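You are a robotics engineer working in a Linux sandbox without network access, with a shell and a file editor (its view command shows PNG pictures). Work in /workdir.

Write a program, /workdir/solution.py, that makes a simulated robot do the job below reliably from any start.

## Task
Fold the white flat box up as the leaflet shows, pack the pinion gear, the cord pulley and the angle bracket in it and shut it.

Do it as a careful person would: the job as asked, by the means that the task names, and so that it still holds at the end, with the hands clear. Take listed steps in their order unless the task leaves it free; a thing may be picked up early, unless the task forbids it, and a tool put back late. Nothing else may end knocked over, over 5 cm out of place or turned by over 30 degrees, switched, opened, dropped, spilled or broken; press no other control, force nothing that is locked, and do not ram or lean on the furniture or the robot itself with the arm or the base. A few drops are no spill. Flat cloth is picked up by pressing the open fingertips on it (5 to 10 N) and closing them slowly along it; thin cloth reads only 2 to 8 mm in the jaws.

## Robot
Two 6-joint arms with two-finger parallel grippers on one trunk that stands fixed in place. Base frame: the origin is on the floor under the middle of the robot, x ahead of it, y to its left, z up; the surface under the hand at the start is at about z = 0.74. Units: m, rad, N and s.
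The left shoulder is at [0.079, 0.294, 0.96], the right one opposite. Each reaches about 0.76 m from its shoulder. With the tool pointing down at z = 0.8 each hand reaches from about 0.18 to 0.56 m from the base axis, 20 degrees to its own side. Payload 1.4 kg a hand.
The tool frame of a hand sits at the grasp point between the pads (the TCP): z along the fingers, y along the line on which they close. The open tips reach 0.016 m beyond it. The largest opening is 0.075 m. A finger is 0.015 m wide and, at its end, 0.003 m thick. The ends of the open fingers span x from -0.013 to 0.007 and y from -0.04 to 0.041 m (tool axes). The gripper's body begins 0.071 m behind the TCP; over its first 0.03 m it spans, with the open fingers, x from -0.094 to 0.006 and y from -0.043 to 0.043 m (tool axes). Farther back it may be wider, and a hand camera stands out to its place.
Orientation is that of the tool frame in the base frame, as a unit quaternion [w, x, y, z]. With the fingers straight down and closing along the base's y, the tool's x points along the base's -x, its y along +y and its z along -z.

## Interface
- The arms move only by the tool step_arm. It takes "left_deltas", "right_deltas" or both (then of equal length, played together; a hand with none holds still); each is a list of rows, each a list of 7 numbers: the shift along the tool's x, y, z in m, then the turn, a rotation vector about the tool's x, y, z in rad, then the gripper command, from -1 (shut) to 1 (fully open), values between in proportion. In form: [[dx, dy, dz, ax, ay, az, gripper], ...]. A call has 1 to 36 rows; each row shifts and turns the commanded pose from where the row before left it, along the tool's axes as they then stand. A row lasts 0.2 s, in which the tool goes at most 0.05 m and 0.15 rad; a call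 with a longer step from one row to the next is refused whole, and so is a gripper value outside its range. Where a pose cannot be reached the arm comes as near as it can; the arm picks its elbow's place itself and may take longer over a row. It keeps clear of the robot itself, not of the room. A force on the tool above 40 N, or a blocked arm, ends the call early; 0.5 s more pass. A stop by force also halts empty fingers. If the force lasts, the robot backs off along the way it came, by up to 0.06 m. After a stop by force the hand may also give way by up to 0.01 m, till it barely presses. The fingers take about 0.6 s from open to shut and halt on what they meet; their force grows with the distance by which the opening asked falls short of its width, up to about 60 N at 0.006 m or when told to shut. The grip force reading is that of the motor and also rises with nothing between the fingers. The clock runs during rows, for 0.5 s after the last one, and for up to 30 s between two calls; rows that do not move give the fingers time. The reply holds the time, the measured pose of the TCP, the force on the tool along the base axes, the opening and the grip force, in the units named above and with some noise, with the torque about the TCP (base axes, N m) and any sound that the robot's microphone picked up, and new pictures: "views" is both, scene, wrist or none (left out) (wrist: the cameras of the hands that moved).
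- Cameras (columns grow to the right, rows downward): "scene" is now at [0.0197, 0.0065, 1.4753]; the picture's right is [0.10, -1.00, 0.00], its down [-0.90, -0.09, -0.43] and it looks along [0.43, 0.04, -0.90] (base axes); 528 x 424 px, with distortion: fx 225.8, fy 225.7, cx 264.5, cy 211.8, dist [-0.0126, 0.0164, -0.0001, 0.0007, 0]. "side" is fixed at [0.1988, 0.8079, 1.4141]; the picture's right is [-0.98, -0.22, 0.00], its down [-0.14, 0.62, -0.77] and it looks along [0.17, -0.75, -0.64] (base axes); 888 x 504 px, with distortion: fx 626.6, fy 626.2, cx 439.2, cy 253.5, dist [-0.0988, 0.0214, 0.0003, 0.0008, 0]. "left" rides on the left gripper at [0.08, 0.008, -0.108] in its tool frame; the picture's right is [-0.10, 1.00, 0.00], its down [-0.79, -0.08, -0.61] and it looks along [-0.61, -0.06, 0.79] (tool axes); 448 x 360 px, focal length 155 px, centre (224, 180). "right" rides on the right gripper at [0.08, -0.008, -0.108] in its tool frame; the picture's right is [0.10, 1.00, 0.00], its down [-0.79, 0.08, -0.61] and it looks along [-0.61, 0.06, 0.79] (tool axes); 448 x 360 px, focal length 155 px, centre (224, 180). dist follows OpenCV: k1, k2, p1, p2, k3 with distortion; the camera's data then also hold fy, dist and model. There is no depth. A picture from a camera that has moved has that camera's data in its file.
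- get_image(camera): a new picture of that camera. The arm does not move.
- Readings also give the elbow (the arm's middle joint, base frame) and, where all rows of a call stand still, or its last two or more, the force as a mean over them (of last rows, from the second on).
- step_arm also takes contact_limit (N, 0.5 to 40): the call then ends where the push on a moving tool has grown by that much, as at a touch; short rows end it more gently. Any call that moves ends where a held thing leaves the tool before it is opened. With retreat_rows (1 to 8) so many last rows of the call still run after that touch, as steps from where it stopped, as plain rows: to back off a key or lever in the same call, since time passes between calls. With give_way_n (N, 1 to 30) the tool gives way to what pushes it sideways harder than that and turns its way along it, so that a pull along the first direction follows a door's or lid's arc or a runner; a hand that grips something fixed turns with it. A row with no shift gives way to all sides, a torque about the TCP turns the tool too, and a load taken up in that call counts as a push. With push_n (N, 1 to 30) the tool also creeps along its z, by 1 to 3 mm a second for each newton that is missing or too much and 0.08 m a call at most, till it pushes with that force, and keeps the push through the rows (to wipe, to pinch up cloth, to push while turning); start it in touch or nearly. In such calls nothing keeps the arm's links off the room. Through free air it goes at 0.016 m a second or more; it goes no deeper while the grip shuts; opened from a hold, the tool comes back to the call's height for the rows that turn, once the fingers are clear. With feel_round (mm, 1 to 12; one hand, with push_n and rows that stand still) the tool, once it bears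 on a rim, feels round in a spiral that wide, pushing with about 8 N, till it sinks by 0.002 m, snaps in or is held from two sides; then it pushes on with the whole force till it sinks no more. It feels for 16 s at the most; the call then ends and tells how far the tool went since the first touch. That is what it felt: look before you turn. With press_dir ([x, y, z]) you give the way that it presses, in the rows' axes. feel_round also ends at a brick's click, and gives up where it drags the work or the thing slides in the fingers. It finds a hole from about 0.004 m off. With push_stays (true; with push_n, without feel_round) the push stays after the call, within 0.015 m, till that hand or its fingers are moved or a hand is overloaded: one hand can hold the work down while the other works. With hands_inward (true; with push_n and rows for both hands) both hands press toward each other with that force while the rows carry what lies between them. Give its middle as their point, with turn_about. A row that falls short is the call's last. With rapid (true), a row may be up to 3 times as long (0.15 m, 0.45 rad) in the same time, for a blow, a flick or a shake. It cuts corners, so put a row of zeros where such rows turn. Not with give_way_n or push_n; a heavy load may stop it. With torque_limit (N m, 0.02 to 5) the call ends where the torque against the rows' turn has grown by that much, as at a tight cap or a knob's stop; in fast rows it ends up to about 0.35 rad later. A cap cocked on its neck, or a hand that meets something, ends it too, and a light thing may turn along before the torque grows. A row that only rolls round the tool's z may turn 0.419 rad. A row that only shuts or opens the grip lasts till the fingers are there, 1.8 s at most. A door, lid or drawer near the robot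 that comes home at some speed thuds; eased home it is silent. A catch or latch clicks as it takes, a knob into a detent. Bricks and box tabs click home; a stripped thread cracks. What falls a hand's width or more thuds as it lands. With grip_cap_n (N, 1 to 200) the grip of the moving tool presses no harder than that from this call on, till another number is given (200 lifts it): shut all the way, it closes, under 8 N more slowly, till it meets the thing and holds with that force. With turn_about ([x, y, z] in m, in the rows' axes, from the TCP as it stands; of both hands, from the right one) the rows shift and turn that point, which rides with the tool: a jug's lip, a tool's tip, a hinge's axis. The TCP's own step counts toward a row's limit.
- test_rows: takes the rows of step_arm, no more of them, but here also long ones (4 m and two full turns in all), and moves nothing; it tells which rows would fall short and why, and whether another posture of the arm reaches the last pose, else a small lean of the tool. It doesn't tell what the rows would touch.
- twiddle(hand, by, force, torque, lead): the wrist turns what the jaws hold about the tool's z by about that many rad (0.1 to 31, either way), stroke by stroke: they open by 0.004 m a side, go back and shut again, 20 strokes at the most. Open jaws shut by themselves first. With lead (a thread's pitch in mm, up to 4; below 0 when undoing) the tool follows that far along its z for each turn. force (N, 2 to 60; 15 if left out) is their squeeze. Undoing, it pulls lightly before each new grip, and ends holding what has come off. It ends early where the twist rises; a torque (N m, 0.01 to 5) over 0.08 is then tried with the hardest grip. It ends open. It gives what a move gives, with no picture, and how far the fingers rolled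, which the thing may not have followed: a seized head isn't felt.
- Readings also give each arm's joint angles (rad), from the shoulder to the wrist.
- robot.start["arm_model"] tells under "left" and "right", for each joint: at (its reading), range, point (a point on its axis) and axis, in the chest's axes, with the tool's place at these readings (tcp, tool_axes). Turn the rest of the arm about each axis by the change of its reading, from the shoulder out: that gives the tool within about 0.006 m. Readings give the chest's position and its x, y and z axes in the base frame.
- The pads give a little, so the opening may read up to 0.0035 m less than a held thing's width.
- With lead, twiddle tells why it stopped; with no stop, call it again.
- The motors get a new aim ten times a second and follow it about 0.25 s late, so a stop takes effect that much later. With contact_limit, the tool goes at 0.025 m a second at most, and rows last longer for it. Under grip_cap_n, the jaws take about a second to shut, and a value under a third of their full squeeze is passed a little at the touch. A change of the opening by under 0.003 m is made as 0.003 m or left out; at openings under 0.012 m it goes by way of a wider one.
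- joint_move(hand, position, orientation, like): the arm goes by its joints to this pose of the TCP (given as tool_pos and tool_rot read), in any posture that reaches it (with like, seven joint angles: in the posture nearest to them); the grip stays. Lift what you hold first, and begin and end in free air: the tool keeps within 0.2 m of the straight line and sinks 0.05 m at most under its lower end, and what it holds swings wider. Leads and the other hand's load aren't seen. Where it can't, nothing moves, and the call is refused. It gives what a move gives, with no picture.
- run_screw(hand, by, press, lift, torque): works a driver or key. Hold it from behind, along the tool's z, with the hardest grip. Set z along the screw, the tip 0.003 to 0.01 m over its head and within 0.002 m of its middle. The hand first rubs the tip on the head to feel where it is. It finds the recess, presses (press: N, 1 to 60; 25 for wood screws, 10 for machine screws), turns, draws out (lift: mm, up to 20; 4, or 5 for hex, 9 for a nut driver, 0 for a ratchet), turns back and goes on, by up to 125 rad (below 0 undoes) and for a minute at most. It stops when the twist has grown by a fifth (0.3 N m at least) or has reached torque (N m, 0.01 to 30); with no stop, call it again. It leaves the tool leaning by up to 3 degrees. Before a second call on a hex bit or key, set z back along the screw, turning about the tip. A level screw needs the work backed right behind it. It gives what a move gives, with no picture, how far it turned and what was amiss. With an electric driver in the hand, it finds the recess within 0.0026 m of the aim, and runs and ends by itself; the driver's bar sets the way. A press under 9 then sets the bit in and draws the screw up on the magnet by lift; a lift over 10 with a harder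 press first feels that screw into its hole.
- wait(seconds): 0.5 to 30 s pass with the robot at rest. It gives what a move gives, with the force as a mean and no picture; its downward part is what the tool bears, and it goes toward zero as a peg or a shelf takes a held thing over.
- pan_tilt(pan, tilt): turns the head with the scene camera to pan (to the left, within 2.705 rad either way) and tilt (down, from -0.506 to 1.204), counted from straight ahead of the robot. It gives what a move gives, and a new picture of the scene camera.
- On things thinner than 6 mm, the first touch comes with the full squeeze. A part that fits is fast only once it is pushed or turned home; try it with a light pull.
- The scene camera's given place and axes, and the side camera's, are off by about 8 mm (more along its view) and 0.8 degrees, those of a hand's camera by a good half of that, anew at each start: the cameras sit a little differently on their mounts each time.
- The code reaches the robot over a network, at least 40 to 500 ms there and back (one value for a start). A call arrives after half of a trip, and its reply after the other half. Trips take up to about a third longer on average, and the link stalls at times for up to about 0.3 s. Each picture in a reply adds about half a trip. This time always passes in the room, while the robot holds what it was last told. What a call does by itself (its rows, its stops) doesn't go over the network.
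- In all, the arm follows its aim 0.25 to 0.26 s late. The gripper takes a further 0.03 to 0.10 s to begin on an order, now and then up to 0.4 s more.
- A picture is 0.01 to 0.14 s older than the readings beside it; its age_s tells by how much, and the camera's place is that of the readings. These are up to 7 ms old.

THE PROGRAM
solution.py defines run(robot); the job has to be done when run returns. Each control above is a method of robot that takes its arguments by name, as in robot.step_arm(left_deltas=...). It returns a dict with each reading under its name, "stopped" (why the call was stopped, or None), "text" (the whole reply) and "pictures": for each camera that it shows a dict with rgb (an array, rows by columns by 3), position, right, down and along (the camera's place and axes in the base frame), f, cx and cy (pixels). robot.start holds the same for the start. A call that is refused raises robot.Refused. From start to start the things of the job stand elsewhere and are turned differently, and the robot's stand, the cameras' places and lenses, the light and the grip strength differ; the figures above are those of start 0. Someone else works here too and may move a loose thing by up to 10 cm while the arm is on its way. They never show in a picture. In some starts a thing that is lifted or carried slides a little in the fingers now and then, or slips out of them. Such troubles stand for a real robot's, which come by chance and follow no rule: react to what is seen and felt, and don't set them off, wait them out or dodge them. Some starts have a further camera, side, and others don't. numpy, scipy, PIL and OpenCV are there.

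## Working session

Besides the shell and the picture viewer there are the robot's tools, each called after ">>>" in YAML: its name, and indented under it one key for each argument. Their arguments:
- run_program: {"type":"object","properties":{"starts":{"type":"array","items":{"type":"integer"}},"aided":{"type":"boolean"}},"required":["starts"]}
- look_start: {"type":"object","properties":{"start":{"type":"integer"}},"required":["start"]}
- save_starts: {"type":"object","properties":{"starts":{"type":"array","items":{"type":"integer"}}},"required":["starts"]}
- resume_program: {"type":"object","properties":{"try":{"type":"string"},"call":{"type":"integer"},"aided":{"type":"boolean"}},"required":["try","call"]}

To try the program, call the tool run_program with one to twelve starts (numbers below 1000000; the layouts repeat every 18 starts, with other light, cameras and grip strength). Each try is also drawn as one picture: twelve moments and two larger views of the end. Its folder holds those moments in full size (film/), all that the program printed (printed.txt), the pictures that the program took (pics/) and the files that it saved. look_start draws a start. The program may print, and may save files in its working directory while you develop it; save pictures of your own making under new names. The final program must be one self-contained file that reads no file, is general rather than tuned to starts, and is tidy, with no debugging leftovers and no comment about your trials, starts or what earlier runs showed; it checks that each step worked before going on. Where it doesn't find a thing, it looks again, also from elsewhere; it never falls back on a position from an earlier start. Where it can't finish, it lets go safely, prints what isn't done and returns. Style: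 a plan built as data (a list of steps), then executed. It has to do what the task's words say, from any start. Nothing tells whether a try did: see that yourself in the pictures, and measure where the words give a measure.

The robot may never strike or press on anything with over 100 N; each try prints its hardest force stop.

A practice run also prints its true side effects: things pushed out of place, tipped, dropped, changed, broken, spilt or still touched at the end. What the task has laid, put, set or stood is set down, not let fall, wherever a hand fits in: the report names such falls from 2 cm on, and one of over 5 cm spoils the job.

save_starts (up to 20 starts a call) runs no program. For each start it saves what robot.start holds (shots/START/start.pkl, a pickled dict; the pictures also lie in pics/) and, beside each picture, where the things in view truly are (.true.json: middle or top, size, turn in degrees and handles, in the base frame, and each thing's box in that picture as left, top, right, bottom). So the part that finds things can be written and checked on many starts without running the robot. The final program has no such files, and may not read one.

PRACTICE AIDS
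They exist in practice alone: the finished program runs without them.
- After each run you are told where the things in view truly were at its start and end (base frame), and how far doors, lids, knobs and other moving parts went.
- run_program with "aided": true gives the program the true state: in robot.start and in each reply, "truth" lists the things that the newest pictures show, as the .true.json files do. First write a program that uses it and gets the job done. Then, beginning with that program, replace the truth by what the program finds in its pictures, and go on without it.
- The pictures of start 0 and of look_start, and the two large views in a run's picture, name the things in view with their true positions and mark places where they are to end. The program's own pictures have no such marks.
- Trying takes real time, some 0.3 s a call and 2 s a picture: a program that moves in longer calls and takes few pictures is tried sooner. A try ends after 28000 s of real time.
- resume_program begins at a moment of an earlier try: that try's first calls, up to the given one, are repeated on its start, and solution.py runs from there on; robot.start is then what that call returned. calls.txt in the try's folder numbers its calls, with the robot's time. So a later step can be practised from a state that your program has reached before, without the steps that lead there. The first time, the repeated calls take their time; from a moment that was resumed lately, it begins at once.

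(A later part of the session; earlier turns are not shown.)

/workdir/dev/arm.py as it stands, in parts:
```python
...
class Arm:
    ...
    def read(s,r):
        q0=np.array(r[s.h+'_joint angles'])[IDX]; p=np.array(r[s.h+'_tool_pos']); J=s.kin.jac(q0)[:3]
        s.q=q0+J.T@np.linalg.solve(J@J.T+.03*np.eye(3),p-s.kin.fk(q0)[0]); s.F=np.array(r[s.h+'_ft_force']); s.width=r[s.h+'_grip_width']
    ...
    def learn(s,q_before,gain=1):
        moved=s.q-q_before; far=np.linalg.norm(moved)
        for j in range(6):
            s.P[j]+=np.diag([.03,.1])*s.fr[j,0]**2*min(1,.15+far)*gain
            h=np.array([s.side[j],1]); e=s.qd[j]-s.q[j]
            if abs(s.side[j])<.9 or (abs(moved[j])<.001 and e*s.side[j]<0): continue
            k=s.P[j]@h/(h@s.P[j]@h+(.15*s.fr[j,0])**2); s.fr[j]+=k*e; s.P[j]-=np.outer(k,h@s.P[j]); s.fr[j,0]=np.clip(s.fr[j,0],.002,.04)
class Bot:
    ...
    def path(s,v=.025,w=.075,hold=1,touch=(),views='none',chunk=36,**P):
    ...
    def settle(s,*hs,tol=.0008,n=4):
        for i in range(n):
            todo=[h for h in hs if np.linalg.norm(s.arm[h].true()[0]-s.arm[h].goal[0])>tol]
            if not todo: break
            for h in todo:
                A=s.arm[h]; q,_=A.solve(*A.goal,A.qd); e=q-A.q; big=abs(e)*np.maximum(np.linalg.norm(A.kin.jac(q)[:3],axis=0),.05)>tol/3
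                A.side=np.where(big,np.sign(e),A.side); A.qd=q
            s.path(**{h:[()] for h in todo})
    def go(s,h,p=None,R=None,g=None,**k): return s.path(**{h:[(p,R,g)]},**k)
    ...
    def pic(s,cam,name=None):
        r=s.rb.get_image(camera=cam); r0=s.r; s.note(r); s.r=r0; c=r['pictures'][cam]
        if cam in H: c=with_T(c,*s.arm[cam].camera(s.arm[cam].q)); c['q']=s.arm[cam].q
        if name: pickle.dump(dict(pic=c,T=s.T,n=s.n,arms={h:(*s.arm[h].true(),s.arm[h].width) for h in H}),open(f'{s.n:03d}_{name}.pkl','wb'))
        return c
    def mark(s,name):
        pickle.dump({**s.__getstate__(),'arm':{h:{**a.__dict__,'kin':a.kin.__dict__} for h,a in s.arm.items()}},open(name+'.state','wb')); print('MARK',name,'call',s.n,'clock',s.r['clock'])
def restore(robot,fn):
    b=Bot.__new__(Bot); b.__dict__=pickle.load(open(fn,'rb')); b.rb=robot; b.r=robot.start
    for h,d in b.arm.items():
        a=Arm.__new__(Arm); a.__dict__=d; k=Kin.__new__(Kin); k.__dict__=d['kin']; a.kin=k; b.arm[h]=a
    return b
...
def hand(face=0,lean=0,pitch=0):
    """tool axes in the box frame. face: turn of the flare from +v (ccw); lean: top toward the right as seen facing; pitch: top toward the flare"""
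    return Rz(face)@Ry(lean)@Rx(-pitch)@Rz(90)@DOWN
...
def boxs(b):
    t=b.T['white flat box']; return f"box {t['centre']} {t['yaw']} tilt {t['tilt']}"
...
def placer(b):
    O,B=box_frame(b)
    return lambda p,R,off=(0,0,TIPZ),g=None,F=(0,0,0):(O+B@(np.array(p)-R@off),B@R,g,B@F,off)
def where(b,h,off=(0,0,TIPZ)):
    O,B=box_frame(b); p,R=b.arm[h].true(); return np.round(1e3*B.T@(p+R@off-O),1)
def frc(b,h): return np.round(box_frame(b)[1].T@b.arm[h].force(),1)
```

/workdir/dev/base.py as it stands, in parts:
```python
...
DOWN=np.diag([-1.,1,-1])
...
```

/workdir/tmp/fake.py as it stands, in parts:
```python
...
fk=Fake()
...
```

```bash
cd /workdir; ls; ls dev tmp runs; cat mk.sh; wc -l dev/*.py
```

```text
dev
mk.sh
pics
runs
shots
solution.py
start0
tmp
dev:
arm.py
base.py
flat.py
mot.py
sheet.py
vis.py

runs:
002_start0
003_start0
004_start4
004_start9
005_start4
006_start4
007_start4
008_start4
009_start4
010_start4
011_start4

tmp:
a.png
b.png
cal.pkl
cal1.py
cal2.py
cal3.py
e1.py
fake.py
fk
geo.py
med.npy
s1.png
s2.png
t.py
cat dev/base.py dev/vis.py dev/flat.py dev/arm.py "$@" > solution.py
  143 dev/arm.py
   38 dev/base.py
   45 dev/flat.py
   52 dev/mot.py
   16 dev/sheet.py
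   20 dev/vis.py
  314 total
```

```bash
cd /workdir; cat dev/base.py dev/arm.py
```

```text
import numpy as np, cv2, pickle, time, os
from scipy.spatial.transform import Rotation as Rot
np.set_printoptions(precision=4,suppress=True,linewidth=200)
def rv(v): return Rot.from_rotvec(np.asarray(v,float)).as_matrix()
def logR(R): return Rot.from_matrix(R).as_rotvec()
def q2R(q): return Rot.from_quat([q[1],q[2],q[3],q[0]]).as_matrix()
def R2q(R):
    q=Rot.from_matrix(R).as_quat(); return [q[3],q[0],q[1],q[2]]
def Rz(d): return rv([0,0,np.radians(d)])
def Rx(d): return rv([np.radians(d),0,0])
def Ry(d): return rv([0,np.radians(d),0])
DOWN=np.diag([-1.,1,-1])
IDX=[0,1,3,4,5,6]
class Kin:
    def __init__(s,m,chest=(0,0,.96)):
        s.at=np.array(m['at'])[IDX]; s.rng=np.array(m['range'])[IDX]
        s.pt=np.array(m['point'])[IDX]+chest; s.ax=np.array(m['axis'])[IDX]; s.ax/=np.linalg.norm(s.ax,axis=1)[:,None]
        s.tcp=np.array(m['tcp'])+chest; s.R=Rot.from_matrix(np.array(m['tool_axes']).T).as_matrix()
    def fk(s,q,full=False):
        R=np.eye(3); t=np.zeros(3); P=[];A=[]
        for i in range(6):
            P.append(R@s.pt[i]+t); A.append(R@s.ax[i])
            Ri=rv(s.ax[i]*(q[i]-s.at[i])); t=t+R@(s.pt[i]-Ri@s.pt[i]); R=R@Ri
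        p=R@s.tcp+t; Rt=R@s.R
        if full: return p,Rt,np.array(P),np.array(A)
        return p,Rt
    def jac(s,q):
        p,R,P,A=s.fk(q,True); return np.vstack([np.cross(A,p-P).T,A.T])
    def ik(s,p,R,q0=None,lim=True):
        q=np.array(s.at if q0 is None else q0,float)
        for it in range(80):
            pp,RR,P,A=s.fk(q,True); e=np.r_[p-pp,.2*logR(R@RR.T)]
            if np.linalg.norm(e)<1e-5: break
            J=np.vstack([np.cross(A,pp-P).T,.2*A.T])
            dq=np.linalg.solve(J.T@J+1e-5*np.eye(6),J.T@e); dq*=min(1,.4/np.abs(dq).max())
            q=q+dq
            if lim: q=np.clip(q,s.rng[:,0],s.rng[:,1])
        return q,np.linalg.norm(e)
from scipy.optimize import least_squares
H=('left','right')
MOUNT={'left':(np.array([.08,.008,-.108]),rv([-0.4975,-0.548,1.6016])),'right':(np.array([.08,-.008,-.108]),rv([-0.5335,-0.4835,1.4152]))}
TIPS=np.array([[.005,-.0391,.0165],[.005,.0391,.0165]]); TIPZ=.017
KP=np.array([80,80,80,10,10,10.]); FLEX=np.radians([0,.07,.1,.8,1.,0]); TABLE=.74
class Arm:
    def __init__(s,h,model,r):
        s.h=h; s.kin=Kin(model); s.x=np.zeros(18); s.read(r); s.qc=s.q.copy(); s.cmd=s.kin.fk(s.qc); s.qd=s.q.copy(); s.side=np.zeros(6); s.grip=.075
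        s.fr=np.c_[np.radians([.25,.95,.65,.55,.55,.45]),np.zeros(6)]; s.P=np.array([np.diag([(.3*d)**2,(.4*d)**2]) for d in s.fr[:,0]]); s.goal=s.true(s.q)
    def read(s,r):
        q0=np.array(r[s.h+'_joint angles'])[IDX]; p=np.array(r[s.h+'_tool_pos']); J=s.kin.jac(q0)[:3]
        s.q=q0+J.T@np.linalg.solve(J@J.T+.03*np.eye(3),p-s.kin.fk(q0)[0]); s.F=np.array(r[s.h+'_ft_force']); s.width=r[s.h+'_grip_width']
    def grav(s,q):
        p,R,P,A=s.kin.fk(q,True); C=np.array([.5*(P[1]+P[2]),.5*(P[2]+P[3]),.5*(P[3]+P[4]),P[5],p+R@[-.044,0,-.08]]); m=np.array([1.47,.98,.47,.4,.6])
        return np.array([A[j]@np.cross(m[max(j-1,0):]@(C[max(j-1,0):]-P[j]),[0,0,-9.81]) for j in range(6)])
    def slack(s,q,x=None,g=None):
        x=s.x if x is None else x
        return x[:6]+(FLEX+x[12:18])*(s.grav(q) if g is None else g)
    def true(s,q=None):
        if q is None: return s.kin.fk(s.q+s.slack(s.q)-FLEX*s.load())
        return s.kin.fk(q+s.slack(q))
    def load(s):
        if not hasattr(s,'fr'): return np.zeros(6)
        e=s.qc-s.q-s.fr[:,1]; return KP*(e-np.clip(e,-s.fr[:,0],s.fr[:,0]))
    def force(s):
        J=s.kin.jac(s.q); J=J[:3]+np.cross(J[3:].T,s.kin.fk(s.q)[1]@getattr(s,'off',np.zeros(3))).T; w=1/(KP*s.fr[:,0])
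        return np.linalg.lstsq(J.T*w[:,None],w*KP*(s.qc-s.q-s.fr[:,1]),rcond=None)[0]
    def camera(s,q,x=None,g=None):
        x=s.x if x is None else x; p,R=s.kin.fk(q+s.slack(q,x,g)); m=MOUNT[s.h]
        return p+R@(m[0]+x[6:9]),R@rv(x[9:12])@m[1]
    def solve(s,p,R,q0):
        q,e=s.kin.ik(p,R,q0+s.slack(q0),lim=False); q=q-s.slack(q-s.x[:6])
        return q,(min((q-s.kin.rng[:,0]).min(),(s.kin.rng[:,1]-q).min()) if e<1e-3 else -1)
    def row(s,q,grip,F,off):
        J=s.kin.jac(q); tau=J.T@np.r_[F,np.cross(s.kin.fk(q)[1]@off,F)]; q=q+FLEX*tau; s.push=F; s.off=off
        s.side=np.clip(s.side+(q-s.qd)/np.radians(.08),-1,1); s.qd=q
        s.qc=q+s.side*s.fr[:,0]+s.fr[:,1]+tau/KP; p,R=s.kin.fk(s.qc); p0,R0=s.cmd; s.cmd=(p,R); s.grip=grip
        return [*map(float,R0.T@(p-p0)),*map(float,logR(R0.T@R)),float(np.clip(grip/.0375-1,-1,1))]
    def learn(s,q_before,gain=1):
        moved=s.q-q_before; far=np.linalg.norm(moved)
        for j in range(6):
            s.P[j]+=np.diag([.03,.1])*s.fr[j,0]**2*min(1,.15+far)*gain
            h=np.array([s.side[j],1]); e=s.qd[j]-s.q[j]
            if abs(s.side[j])<.9 or (abs(moved[j])<.001 and e*s.side[j]<0): continue
            k=s.P[j]@h/(h@s.P[j]@h+(.15*s.fr[j,0])**2); s.fr[j]+=k*e; s.P[j]-=np.outer(k,h@s.P[j]); s.fr[j,0]=np.clip(s.fr[j,0],.002,.04)
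class Bot:
    def __init__(s,robot):
        s.rb=robot; s.r=robot.start; s.arm={h:Arm(h,robot.start['arm_model'][h],s.r) for h in H}; s.n=0; s.hist={}
    def __getstate__(s): return {k:v for k,v in s.__dict__.items() if k not in ('rb','hist','r')}
    def note(s,r):
        s.r=r; s.n+=1
        if r.get('truth'): s.T={**getattr(s,'T',{}),**{t['name'].replace('white flat box ',''):dict(t,at=s.n) for t in r['truth']}}
    def path(s,v=.025,w=.075,hold=1,touch=(),views='none',chunk=36,**P):
        hs=list(P); seq={h:[] for h in hs}; cur={h:(*s.arm[h].goal,s.arm[h].grip,getattr(s.arm[h],'push',np.zeros(3)),getattr(s.arm[h],'off',np.zeros(3))) for h in hs}
        for i in range(len(P[hs[0]])):
            nx={h:tuple(c if k>=len(P[h][i]) or P[h][i][k] is None else np.array(P[h][i][k],float) for k,c in enumerate(cur[h])) for h in hs}
            k=max(1,max(int(np.ceil(max(np.linalg.norm(nx[h][0]-cur[h][0])/v,np.linalg.norm(logR(cur[h][1].T@nx[h][1]))/w,np.linalg.norm(nx[h][3]-cur[h][3])/1.5)-1e-6)) for h in hs))
            for h in hs:
                a,b=cur[h],nx[h]; d=logR(a[1].T@b[1]); seq[h]+=[(a[0]+(b[0]-a[0])*t,a[1]@rv(d*t),a[2]+(b[2]-a[2])*t,a[3]+(b[3]-a[3])*t,a[4]+(b[4]-a[4])*t) for t in np.arange(1,k+1)/k]
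            cur=nx
        Q={}
        for h in hs:
            A=s.arm[h]; q=A.qd; Q[h]=[]
            for p,R,*_ in seq[h]:
                q,m=A.solve(p,R,q); Q[h].append(q)
                if m<.04: raise RuntimeError(f'{h} out of reach {p} q={q} margin {m}')
        N=len(seq[hs[0]]); chunk=min(chunk,36-hold)
        for i in range(0,N,chunk):
            kw={}; q0={h:s.arm[h].q for h in hs}; last=i+chunk>=N
            for h in hs:
                A=s.arm[h]; rows=[A.row(q,*w_[2:]) for q,w_ in zip(Q[h][i:i+chunk],seq[h][i:i+chunk])]; A.goal=seq[h][i:i+chunk][-1][:2]
                kw[h+'_deltas']=rows+[[0.]*6+[rows[-1][6]]]*(hold if last else 0)
            r=s.rb.step_arm(views=views if last else 'none',**kw); s.note(r)
            extra=[l for l in r['text'].split('\n') if not l.startswith(('clock','left_','right_','chest','head','left joints','right joints','truth'))]
            if extra: print('   !!',s.n,[e[:150] for e in extra])
            for h in H: s.arm[h].read(r)
            for h in hs:
                A=s.arm[h]
                if r['stopped'] or h+' hand out of reach' in r['text']:
                    A.qc=A.qd=A.q.copy(); A.cmd=A.kin.fk(A.q); A.side[:]=0; A.goal=A.true(); A.P[:,1,1]+=A.fr[:,0]**2; raise RuntimeError('short')
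                if h not in touch: A.learn(q0[h])
        return r
    def settle(s,*hs,tol=.0008,n=4):
        for i in range(n):
            todo=[h for h in hs if np.linalg.norm(s.arm[h].true()[0]-s.arm[h].goal[0])>tol]
            if not todo: break
            for h in todo:
                A=s.arm[h]; q,_=A.solve(*A.goal,A.qd); e=q-A.q; big=abs(e)*np.maximum(np.linalg.norm(A.kin.jac(q)[:3],axis=0),.05)>tol/3
                A.side=np.where(big,np.sign(e),A.side); A.qd=q
            s.path(**{h:[()] for h in todo})
    def go(s,h,p=None,R=None,g=None,**k): return s.path(**{h:[(p,R,g)]},**k)
    def show(s,h,tag=''):
        A=s.arm[h]; p,R=A.true()
        print(f"{s.n:3d} {tag:8s} {h[0]} e{np.round((p-A.goal[0])*1e3,1)} {np.round(np.degrees(logR(R@A.goal[1].T)),1)} F{A.F} w{A.width}")
    def pic(s,cam,name=None):
        r=s.rb.get_image(camera=cam); r0=s.r; s.note(r); s.r=r0; c=r['pictures'][cam]
        if cam in H: c=with_T(c,*s.arm[cam].camera(s.arm[cam].q)); c['q']=s.arm[cam].q
        if name: pickle.dump(dict(pic=c,T=s.T,n=s.n,arms={h:(*s.arm[h].true(),s.arm[h].width) for h in H}),open(f'{s.n:03d}_{name}.pkl','wb'))
        return c
    def mark(s,name):
        pickle.dump({**s.__getstate__(),'arm':{h:{**a.__dict__,'kin':a.kin.__dict__} for h,a in s.arm.items()}},open(name+'.state','wb')); print('MARK',name,'call',s.n,'clock',s.r['clock'])
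def restore(robot,fn):
    b=Bot.__new__(Bot); b.__dict__=pickle.load(open(fn,'rb')); b.rb=robot; b.r=robot.start
    for h,d in b.arm.items():
        a=Arm.__new__(Arm); a.__dict__=d; k=Kin.__new__(Kin); k.__dict__=d['kin']; a.kin=k; b.arm[h]=a
    return b
def calibrate(A,obs,box):
    c0=obs[0][0]; m=MOUNT[A.h]; gs=proj(with_T(c0,*m),TIPS)
    T=[[find_tip(c['rgb'],g) for g in gs] for c,f in obs]; T=np.median([t for t in T if t[0] is not None and t[1] is not None],0)
    G=[A.grav(c['q']) for c,f in obs]; W=[np.linalg.inv(np.linalg.cholesky(np.linalg.inv(f['A'])*.25+np.diag([.0005]*3+[.002]*3)**2)) for c,f in obs]
    def res(x):
        r=[]
        for (c,f),g,w in zip(obs,G,W):
            p,R=A.camera(c['q'],x,g); r+=list(w@np.r_[p-f['p'],logR(R@f['R'].T)])
        r+=list(((proj(with_T(c0,m[0]+x[6:9],rv(x[9:12])@m[1]),TIPS)-T)/.25).ravel())
        return np.r_[r,x/np.r_[.015,.015,.015,.045,.045,.045,[.004]*3,[.01]*3,np.radians([.01,.04,.05,.3,.5,.01])]]
    o=least_squares(res,A.x,x_scale=.01,loss='soft_l1'); A.x=o.x; A.goal=A.true(A.qd); return o.cost
def box_frame(b):
    t=b.T['white flat box']; ax=b.T.get('front wall') or b.T.get('back wall')
    return np.array([*t['centre'][:2],TABLE]),Rz(t['yaw'])
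def hand(face=0,lean=0,pitch=0):
    """tool axes in the box frame. face: turn of the flare from +v (ccw); lean: top toward the right as seen facing; pitch: top toward the flare"""
    return Rz(face)@Ry(lean)@Rx(-pitch)@Rz(90)@DOWN
def angles(b,*names): return ' '.join(f"{n}={b.T[n]['now']:.0f}{'' if b.T[n]['at']==b.n else '?'}" for n in names if n in b.T)
def boxs(b):
    t=b.T['white flat box']; return f"box {t['centre']} {t['yaw']} tilt {t['tilt']}"
def calib_all(b):
    O,B=box_frame(b); box=(O[0],O[1],b.T['white flat box']['yaw'])
    for h,o,sg in (('left','right',1),('right','left',-1)):
        b.go(o,[.3,-.3*sg,.97],DOWN,v=.03); obs=[]
        for p,R in (((-.02*sg,.03,.13),hand(-30*sg)),((-.09*sg,.03,.09),hand(0,-35*sg)),((-.05*sg,0,.09),hand(-80*sg,0,-20)),((-.03*sg,.04,.08),hand(-20*sg,0,5)),((-.06*sg,.02,.09),hand(-10*sg,-15*sg,-10))):
            b.go(h,O+B@p,B@R,v=.03,hold=2); c=b.pic(h); f=fit_cam(c,box); b.show(h,'cal')
            if f and f['n']>60: obs.append((c,f)); print('   cost',round(calibrate(b.arm[h],obs,box),1),f['n'])
        print(np.degrees(b.arm[h].fr.T))
def lowtip(R,g=.075,up=False):
    y=g/2+.0008
    return np.array((0,-y if ((R@[0,1,0])[2]>0)!=up else y,TIPZ))
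def placer(b):
    O,B=box_frame(b)
    return lambda p,R,off=(0,0,TIPZ),g=None,F=(0,0,0):(O+B@(np.array(p)-R@off),B@R,g,B@F,off)
def where(b,h,off=(0,0,TIPZ)):
    O,B=box_frame(b); p,R=b.arm[h].true(); return np.round(1e3*B.T@(p+R@off-O),1)
def frc(b,h): return np.round(box_frame(b)[1].T@b.arm[h].force(),1)
```

```bash
cd /workdir; cat dev/vis.py dev/flat.py dev/sheet.py tmp/e1.py tmp/fake.py; cat runs/011_start4/printed.txt | tail -30
```

```text
def proj(c,P):
    P=np.atleast_2d(P)-c['position']; x=P@c['right']; y=P@c['down']; z=P@c['along']; x=x/z; y=y/z
    if 'dist' in c:
        k1,k2,p1,p2,k3=c['dist']; r2=x*x+y*y; d=1+k1*r2+k2*r2*r2+k3*r2**3
        x,y=x*d+2*p1*x*y+p2*(r2+2*x*x),y*d+p1*(r2+2*y*y)+2*p2*x*y
    return np.c_[c['f']*x+c['cx'],c.get('fy',c['f'])*y+c['cy']]
def rect(c,O,U,V,ur,vr,res):
    us=np.arange(ur[0],ur[1],res); vs=np.arange(vr[0],vr[1],res)
    P=O+us[None,:,None]*U+vs[:,None,None]*V
    m=proj(c,P.reshape(-1,3)).reshape(len(vs),len(us),2).astype(np.float32)-.5
    return cv2.remap(np.ascontiguousarray(c['rgb'][...,::-1]),m[...,0],m[...,1],cv2.INTER_CUBIC)
def grid(im,ur,vr,res,step=.01):
    ov=im.copy()
    for u in np.arange(np.ceil(ur[0]/step),ur[1]/step):
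        x=int(round((u*step-ur[0])/res)); cv2.line(ov,(x,0),(x,im.shape[0]),(0,0,255) if u==0 else (255,200,0),1)
        if u%2==0: cv2.putText(im,str(int(round(u*step*1000))),(x+1,12),0,.4,(0,255,255),1);cv2.putText(ov,str(int(round(u*step*1000))),(x+1,12),0,.4,(0,255,255),1)
    for v in np.arange(np.ceil(vr[0]/step),vr[1]/step):
        y=int(round((v*step-vr[0])/res)); cv2.line(ov,(0,y),(im.shape[1],y),(0,0,255) if v==0 else (255,200,0),1)
        if v%2==0: cv2.putText(im,str(int(round(v*step*1000))),(1,y-1),0,.4,(0,255,255),1);cv2.putText(ov,str(int(round(v*step*1000))),(1,y-1),0,.4,(0,255,255),1)
    return cv2.addWeighted(im,.7,ov,.3,0)
HALF=np.array([(0,244.5),(66,244.5),(78,216),(83,216),(83,208),(111,197.5),(111,139),(104.5,125.5),(95,113.5),(83,107),(83,100),(87,100),(90,105),(112,105),(121.5,86),(121.5,59.5),(124,59.5),(124,-59.5),(121.5,-59.5),(121.5,-86),(112,-105),(90,-105),(87,-100),(83.5,-100),(83.5,-106.5),(81,-140),(65,-140),(64,-143),(31,-143),(30,-140),(0,-140)])*1e-3
OUT=np.vstack([HALF[:-1],(HALF*[-1,1])[::-1][:-1]])
def samples(poly,step=.004,sign=1):
    P=[];N=[]
    for a,b in zip(poly,np.roll(poly,-1,0)):
        L=np.linalg.norm(b-a)
        if L<.009: continue
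        t=(b-a)/L; k=max(1,int((L-.004)/step))
        for s in (np.arange(k)+.5)/k: P.append(a+t*(.002+s*(L-.004))); N.append(sign*np.array([-t[1],t[0]]))
    return np.array(P),np.array(N)
SP,SN=samples(OUT)
def cam_T(c): return np.array(c['position'],float),Rot.from_matrix(np.c_[c['right'],c['down'],c['along']]).as_matrix()
def with_T(c,p,R): return dict(c,position=p,right=R[:,0],down=R[:,1],along=R[:,2])
def fit_cam(c,box,ranges=(25,16,10,6,4,3,3),ztop=.743):
    """camera pose from the flat blank at box=(x,y,yaw)"""
    Rb=Rz(box[2]); P=np.c_[SP,np.zeros(len(SP))]@Rb.T+[box[0],box[1],ztop]; N=np.c_[SN,np.zeros(len(SN))]@Rb.T
    T=np.cross(N,[0,0,1.]); g=cv2.GaussianBlur(c['rgb'][...,2].astype(np.float32),(0,0),.6); h,w=g.shape
    p,R=cam_T(c); p0,R0=p,R; mid=P.mean(0)
    for rg in ranges:
        cc=with_T(c,p,R); x=proj(cc,P); t=proj(cc,P+1e-3*T)-x; t/=np.linalg.norm(t,axis=1)[:,None]; n=np.c_[-t[:,1],t[:,0]]; n*=np.sign(((proj(cc,P+1e-3*N)-x)*n).sum(1))[:,None]
        s=np.arange(-rg-2,rg+2.01,.5); X=(x[:,None]+s[None,:,None]*n[:,None]-.5).astype(np.float32)
        I=cv2.remap(g,X[...,0],X[...,1],cv2.INTER_LINEAR,borderValue=np.nan)
        D=(I[:,:-2]-I[:,2:])[:,3:-3]; out=I[:,8:]; inn=I[:,:-8]; white=np.nanpercentile(I[:,:4],70)
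        D=np.nan_to_num(D*(inn>.65*white)*(out>.22*white)*(out<.8*inn)); k=np.clip(D.argmax(1),1,D.shape[1]-2); i=np.arange(len(k))
        a,b,d=D[i,k-1],D[i,k],D[i,k+1]; ok=(b>.06*white)&(a>0)&(d>0)&(b>=a)&(b>=d)&((P-p)@R[:,2]>.03)
        off=s[4:-4][k]+.25*(a-d)/np.minimum(a-2*b+d,-1e-6); tg=x+off[:,None]*n
        if ok.sum()<20: return None
        def res(v): return ((proj(with_T(c,p+v[:3],rv(v[3:])@R),P[ok])-tg[ok])*n[ok]).sum(1)
        for it in range(4):
            r=res(np.zeros(6)); J=np.array([(res(np.eye(6)[j]*1e-5)-r)/1e-5 for j in range(6)]).T
            W=1/(1+(r/max(.5,rg/5))**2); Pr=np.diag([1/.01**2]*3+[1/.06**2]*3)*(rg/3)**2*.3
            A=J.T@(W[:,None]*J)+Pr; v=-np.linalg.solve(A,J.T@(W*r)+Pr@np.r_[p-p0,logR(R@R0.T)]); p=p+v[:3]; R=rv(v[3:])@R
    return dict(p=p,R=R,rms=np.sqrt((W*r*r).sum()/W.sum()),n=int((abs(r)<1).sum()),P=P[ok][abs(r)<1.2],tg=tg[ok][abs(r)<1.2],nrm=n[ok][abs(r)<1.2],A=A)
def find_tip(rgb,guess):
    x0,y0=int(guess[0])-16,int(guess[1])-14
    g=cv2.resize(rgb[y0:y0+36,x0:x0+32].max(2).astype(np.float32),None,fx=4,fy=4,interpolation=cv2.INTER_CUBIC)
    dark=np.percentile(g[-24:],15); bg=np.median(g[:16])
    for it in range(2):
        m=(g<(dark+bg)/2).astype(np.uint8); n,lab=cv2.connectedComponents(m); row=lab[-1][lab[-1]>0]
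        if not len(row) or bg<dark+30: return None
        m=lab==np.bincount(row).argmax(); ys,xs=np.nonzero(m); top=ys.min()
        if top<12: return None
        x=xs[ys<top+8].mean(); bg=np.median(g[top-12:top-6,max(0,int(x)-8):int(x)+8])
    if np.ptp(xs[ys<top+8])>28: return None
    return np.array([x0+(x+.5)/4,y0+top/4])
import sys,glob,pickle,cv2,numpy as np
exec(open('/workdir/dev/base.py').read());exec(open('/workdir/dev/vis.py').read())
# usage: sheet.py run pattern [cols] [width] [halfsize m] [first] [last]
run=glob.glob(f'/workdir/runs/{sys.argv[1]}*'); pats=sys.argv[2].split(','); cols=int(sys.argv[3]) if len(sys.argv)>3 else 4; W=int(sys.argv[4]) if len(sys.argv)>4 else 400; hs=float(sys.argv[5]) if len(sys.argv)>5 else .2
a=int(sys.argv[6]) if len(sys.argv)>6 else 0; z=int(sys.argv[7]) if len(sys.argv)>7 else 9999
out=[]
for fn in sorted(f for r in run for p in pats for f in glob.glob(f'{r}/*_{p}.pkl')):
    d=pickle.load(open(fn,'rb')); c=d['pic']; im=c['rgb'][...,::-1]
    if not a<=d['n']<=z: continue
    if 'q' in c: x,y,r=224,150,min(180,hs*900)
    else:
        C=np.array(d['T']['white flat box']['centre'])+[0,0,.03]; x,y=proj(c,C)[0]; r=hs*c['f']/((C-c['position'])@c['along'])
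    s=W/(2*r); M=np.array([[s,0,W/2-x*s],[0,s,W*.4-y*s]]); o=cv2.warpAffine(np.ascontiguousarray(im),M,(W,int(W*.8)),flags=cv2.INTER_CUBIC)
    cv2.putText(o,fn.split('/')[-1][:-4],(3,14),0,.5,(0,255,255),1); out.append(o)
while len(out)%cols: out.append(out[0]*0)
cv2.imwrite('/workdir/tmp/a.png',np.vstack([np.hstack(out[i:i+cols]) for i in range(0,len(out),cols)]))
def run(robot):
    b=restore(robot,'/workdir/runs/010_start4/push.state'); at=placer(b)
    Rl=hand(-20,-25); Rr=hand(0,8); g=.06; lo=lowtip(Rr,g)
    def arc(a,r,Fr,Ft,R=Rr,d=.002):
        e=np.array([np.cos(np.radians(a)),0,np.sin(np.radians(a))]); t=np.array([-e[2],0,e[0]])
        return at([.0865,0,.0015]+r*e-d*t,R,lo,g,F=-Fr*e+Ft*t)
    def rep(tag): print('   ',tag,where(b,'right',lo),frc(b,'right'),b.arm['right'].F,b.T['right side']['now'],boxs(b))
    b.path(right=[at((.126,0,-.001),Rr,lo,F=(-11,0,-1))],left=[at((-.02,0,.003),Rl,F=(7,0,-20))],touch=H); rep('push')
    b.path(right=[arc(a,.04,11,min(5,a/2)) for a in (3,6,10,15,20,25,30,35,40)],v=.003,touch=H); rep('up')
    b.pic('right','r'); b.pic('side','s')
    b.path(right=[arc(35,.042,0,0),arc(35,.055,0,0)],left=[at((-.02,0,.003),Rl,F=(2,0,-20)),()],v=.004,touch=H); rep('rest')
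    a0=b.T['right side']['now']; g=.0; Rr=hand(0,45); lo=np.array([0,0,TIPZ])
    b.path(right=[at((.135,0,.02),Rr,lo,g),at((.135,0,.004),Rr,lo,g)]); b.settle('right'); b.mark('under')
    b.path(right=[at((.116,0,.004),Rr,lo,g)],v=.004,touch=H); rep('in')
    for a in (45,60,75,90,105,120):
        R=hand(0,max(15,55-a/2.5))
        b.path(right=[arc(x,.029,0,6,R,.004) for x in (a-10,a-5,a)],v=.003,touch=H); rep(a)
        if a in (60,90,105,120):
            b.pic('right','r'); b.pic('side','s')
            b.path(right=[arc(a-30,.033,0,0,R,.004)],v=.004,touch=H,hold=3); rep('   rest')
    b.path(right=[()],hold=30); rep('   rest')
    b.mark('end')
# kinematic stand-in for the robot: checks reach and catches typos before a real try
import sys,json,glob,pickle,numpy as np,os
src=open('/workdir/solution.py').read(); G={'__name__':'sol'}; exec(src,G)
s=int(sys.argv[1]) if len(sys.argv)>1 else 4
class Fake:
    class Refused(Exception): pass
    def __init__(f):
        f.start=pickle.load(open(f'/workdir/shots/{s}/start.pkl','rb')); f.start['truth']=[t for p in glob.glob(f'/workdir/shots/{s}/pics/*.true.json') for t in json.load(open(p))['things']]
        f.kin={h:G['Kin'](f.start['arm_model'][h]) for h in G['H']}; f.q={h:f.kin[h].at for h in f.kin}; f.c={h:f.kin[h].fk(f.q[h]) for h in f.kin}
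    def step_arm(f,**k):
        r=dict(f.start,text='')
        for h in f.kin:
            for row in k.get(h+'_deltas',[]):
                assert np.linalg.norm(row[:3])<=.05 and np.linalg.norm(row[3:6])<=.15,row
                p,R=f.c[h]; f.c[h]=(p+R@row[:3],R@G['rv'](row[3:6])); f.q[h]=f.kin[h].ik(*f.c[h],f.q[h])[0]
            r[h+'_joint angles']=np.insert(f.q[h],2,0); r[h+'_tool_pos']=f.kin[h].fk(f.q[h])[0]
        return r
    def get_image(f,camera): return f.start
os.makedirs('/workdir/tmp/fk',exist_ok=True); os.chdir('/workdir/tmp/fk')
G['fit_cam']=lambda *a:None; G['Bot'].show=lambda *a:None; G['Arm'].learn=lambda *a:None; G['Bot'].settle=lambda *a,**k:None; G['print']=lambda *a,**k:None
fk=Fake()
r0=G["restore"]
def rs(rb,fn):
    b=r0(rb,fn)
    for h in G["H"]: fk.q[h]=b.arm[h].qc; fk.c[h]=b.arm[h].cmd
    return b
G["restore"]=rs
G["run"](fk); print('fake ok')
   !! 44 ['stops so far: 1', 'stopped in row 4 (right hand): the arm was blocked (hand on something outside); the commanded pose is now the measured one']
Traceback (most recent call last):
  File "solution.py", line 254, in run
    b.path(right=[at((.126,0,-.001),Rr,lo,F=(-11,0,-1))],left=[at((-.02,0,.003),Rl,F=(7,0,-20))],touch=H); rep('push')
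    ~~~~~~^^^^^^^^^^^^^^^^^^^^^^^^^^^^^^^^^^^^^^^^^^^^^^^^^^^^^^^^^^^^^^^^^^^^^^^^^^^^^^^^^^^^^^^^^^^^^^^
  File "solution.py", line 183, in path
    A.qc=A.qd=A.q.copy(); A.cmd=A.kin.fk(A.q); A.side[:]=0; A.goal=A.true(); A.P[:,1,1]+=A.fr[:,0]**2; raise RuntimeError('short')
                                                                                                       ^^^^^^^^^^^^^^^^^^^^^^^^^^^
RuntimeError: short
```

View /workdir/start0/pics/000_scene.png

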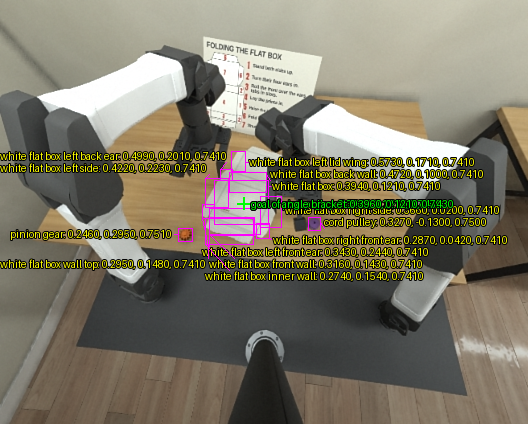

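View /workdir/start0/pics/000_side.png

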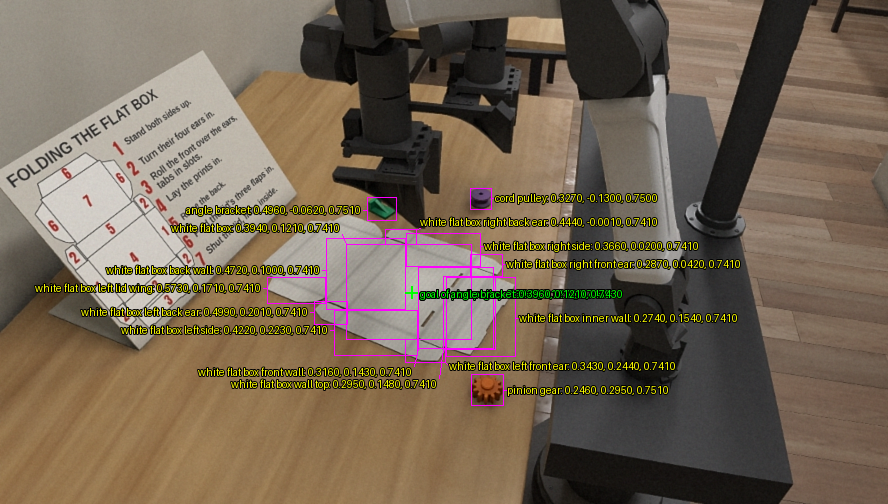

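```bash
cd /workdir; python3 - <<'E'
s=open('dev/arm.py').read()
s=s.replace("views='none',chunk=36,**P):","views='none',chunk=36,cap=None,**P):")
s=s.replace("kw={}; q0=","kw={'grip_cap_n':cap} if cap else {}; q0=")
s=s.replace("A.P[:,1,1]+=A.fr[:,0]**2; raise RuntimeError('short')","A.push=np.zeros(3); short=True; continue")
s=s.replace("            for h in H: s.arm[h].read(r)\n","            for h in H: s.arm[h].read(r)\n            short=False\n")
s=s.replace("                if h not in touch: A.learn(q0[h])\n","                if h not in touch: A.learn(q0[h])\n            if short: return None\n")
open('dev/arm.py','w').write(s)
E
cat > tmp/e1.py <<'E'
def run(robot):
    b=restore(robot,'/workdir/runs/005_start4/cal.state'); at=placer(b); h='right'; t0=time.time()
    inner=lambda g:np.array([0,-g/2-.001,.0165]); outer=lambda g:np.array([0,g/2+.001,.0165])
    R=hand(0,0)
    if (R@inner(.05))[0]>0: inner,outer=outer,inner
    def rep(tag):
        w=b.arm[h].width; A=b.arm[h]
        print('   ',tag,'in',where(b,h,inner(w)),'out',where(b,h,outer(w)),'w',w,'gf',b.r[h+'_grasp_force'],frc(b,h),'lag',np.round(np.linalg.norm(A.cmd[0]-A.kin.fk(A.q)[0])*1e3),b.T['right side']['now'],boxs(b))
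    b.go('left',[.3,.3,.97],DOWN)
    ui=.070; g=.066; R=hand(0,4.2)
    b.path(right=[at((ui,0,.05),R,inner(g),g),at((ui,0,.008),R,inner(g),g)]); b.settle(h); rep('over')
    b.path(right=[at((ui,0,.003),R,inner(g),g,F=(0,0,-16))],touch=H); rep('press'); b.mark('pressed')
    g=.053
    b.path(right=[at((ui,0,.003),R,inner(g),0,F=(0,0,-16))],touch=H,cap=10,hold=5); b.pic('side','s'); rep('pinch')
    for a in (10,20,35,50,62):
        e=np.array([.0865+.0375*np.cos(np.radians(a))-ui,.0375*np.sin(np.radians(a))-.002]); th=np.degrees(np.arctan2(e[1],e[0])); g=np.hypot(*e)
        b.path(right=[at((ui,0,.003),hand(0,-th),inner(g),0,F=(0,0,-16))],touch=H,w=.04); b.pic('side','s'); rep(a)
    b.pic('right','r')
    b.path(right=[at((ui,0,.003),hand(0,-th),inner(.07),.07,F=(0,0,-10))],touch=H,hold=3); b.pic('side','s'); rep('open'); b.mark('open')
    print(time.time()-t0)
E
sed -i "s/r=dict(f.start,text='')/r=dict(f.start,text='',stopped=None)/" tmp/fake.py
sh mk.sh tmp/e1.py; python3 tmp/fake.py 4
```

```text
Traceback (most recent call last):
  File "/workdir/tmp/fake.py", line 28, in <module>
    G["run"](fk); print('fake ok')
    ~~~~~~~~^^^^
  File "<string>", line 265, in run
  File "<string>", line 169, in path
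RuntimeError: right out of reach [ 0.3437 -0.0353  0.7698] q=[0.7598 1.2283 0.8489 1.5324 1.8081 1.1651] margin 0.0034872951883648806
```

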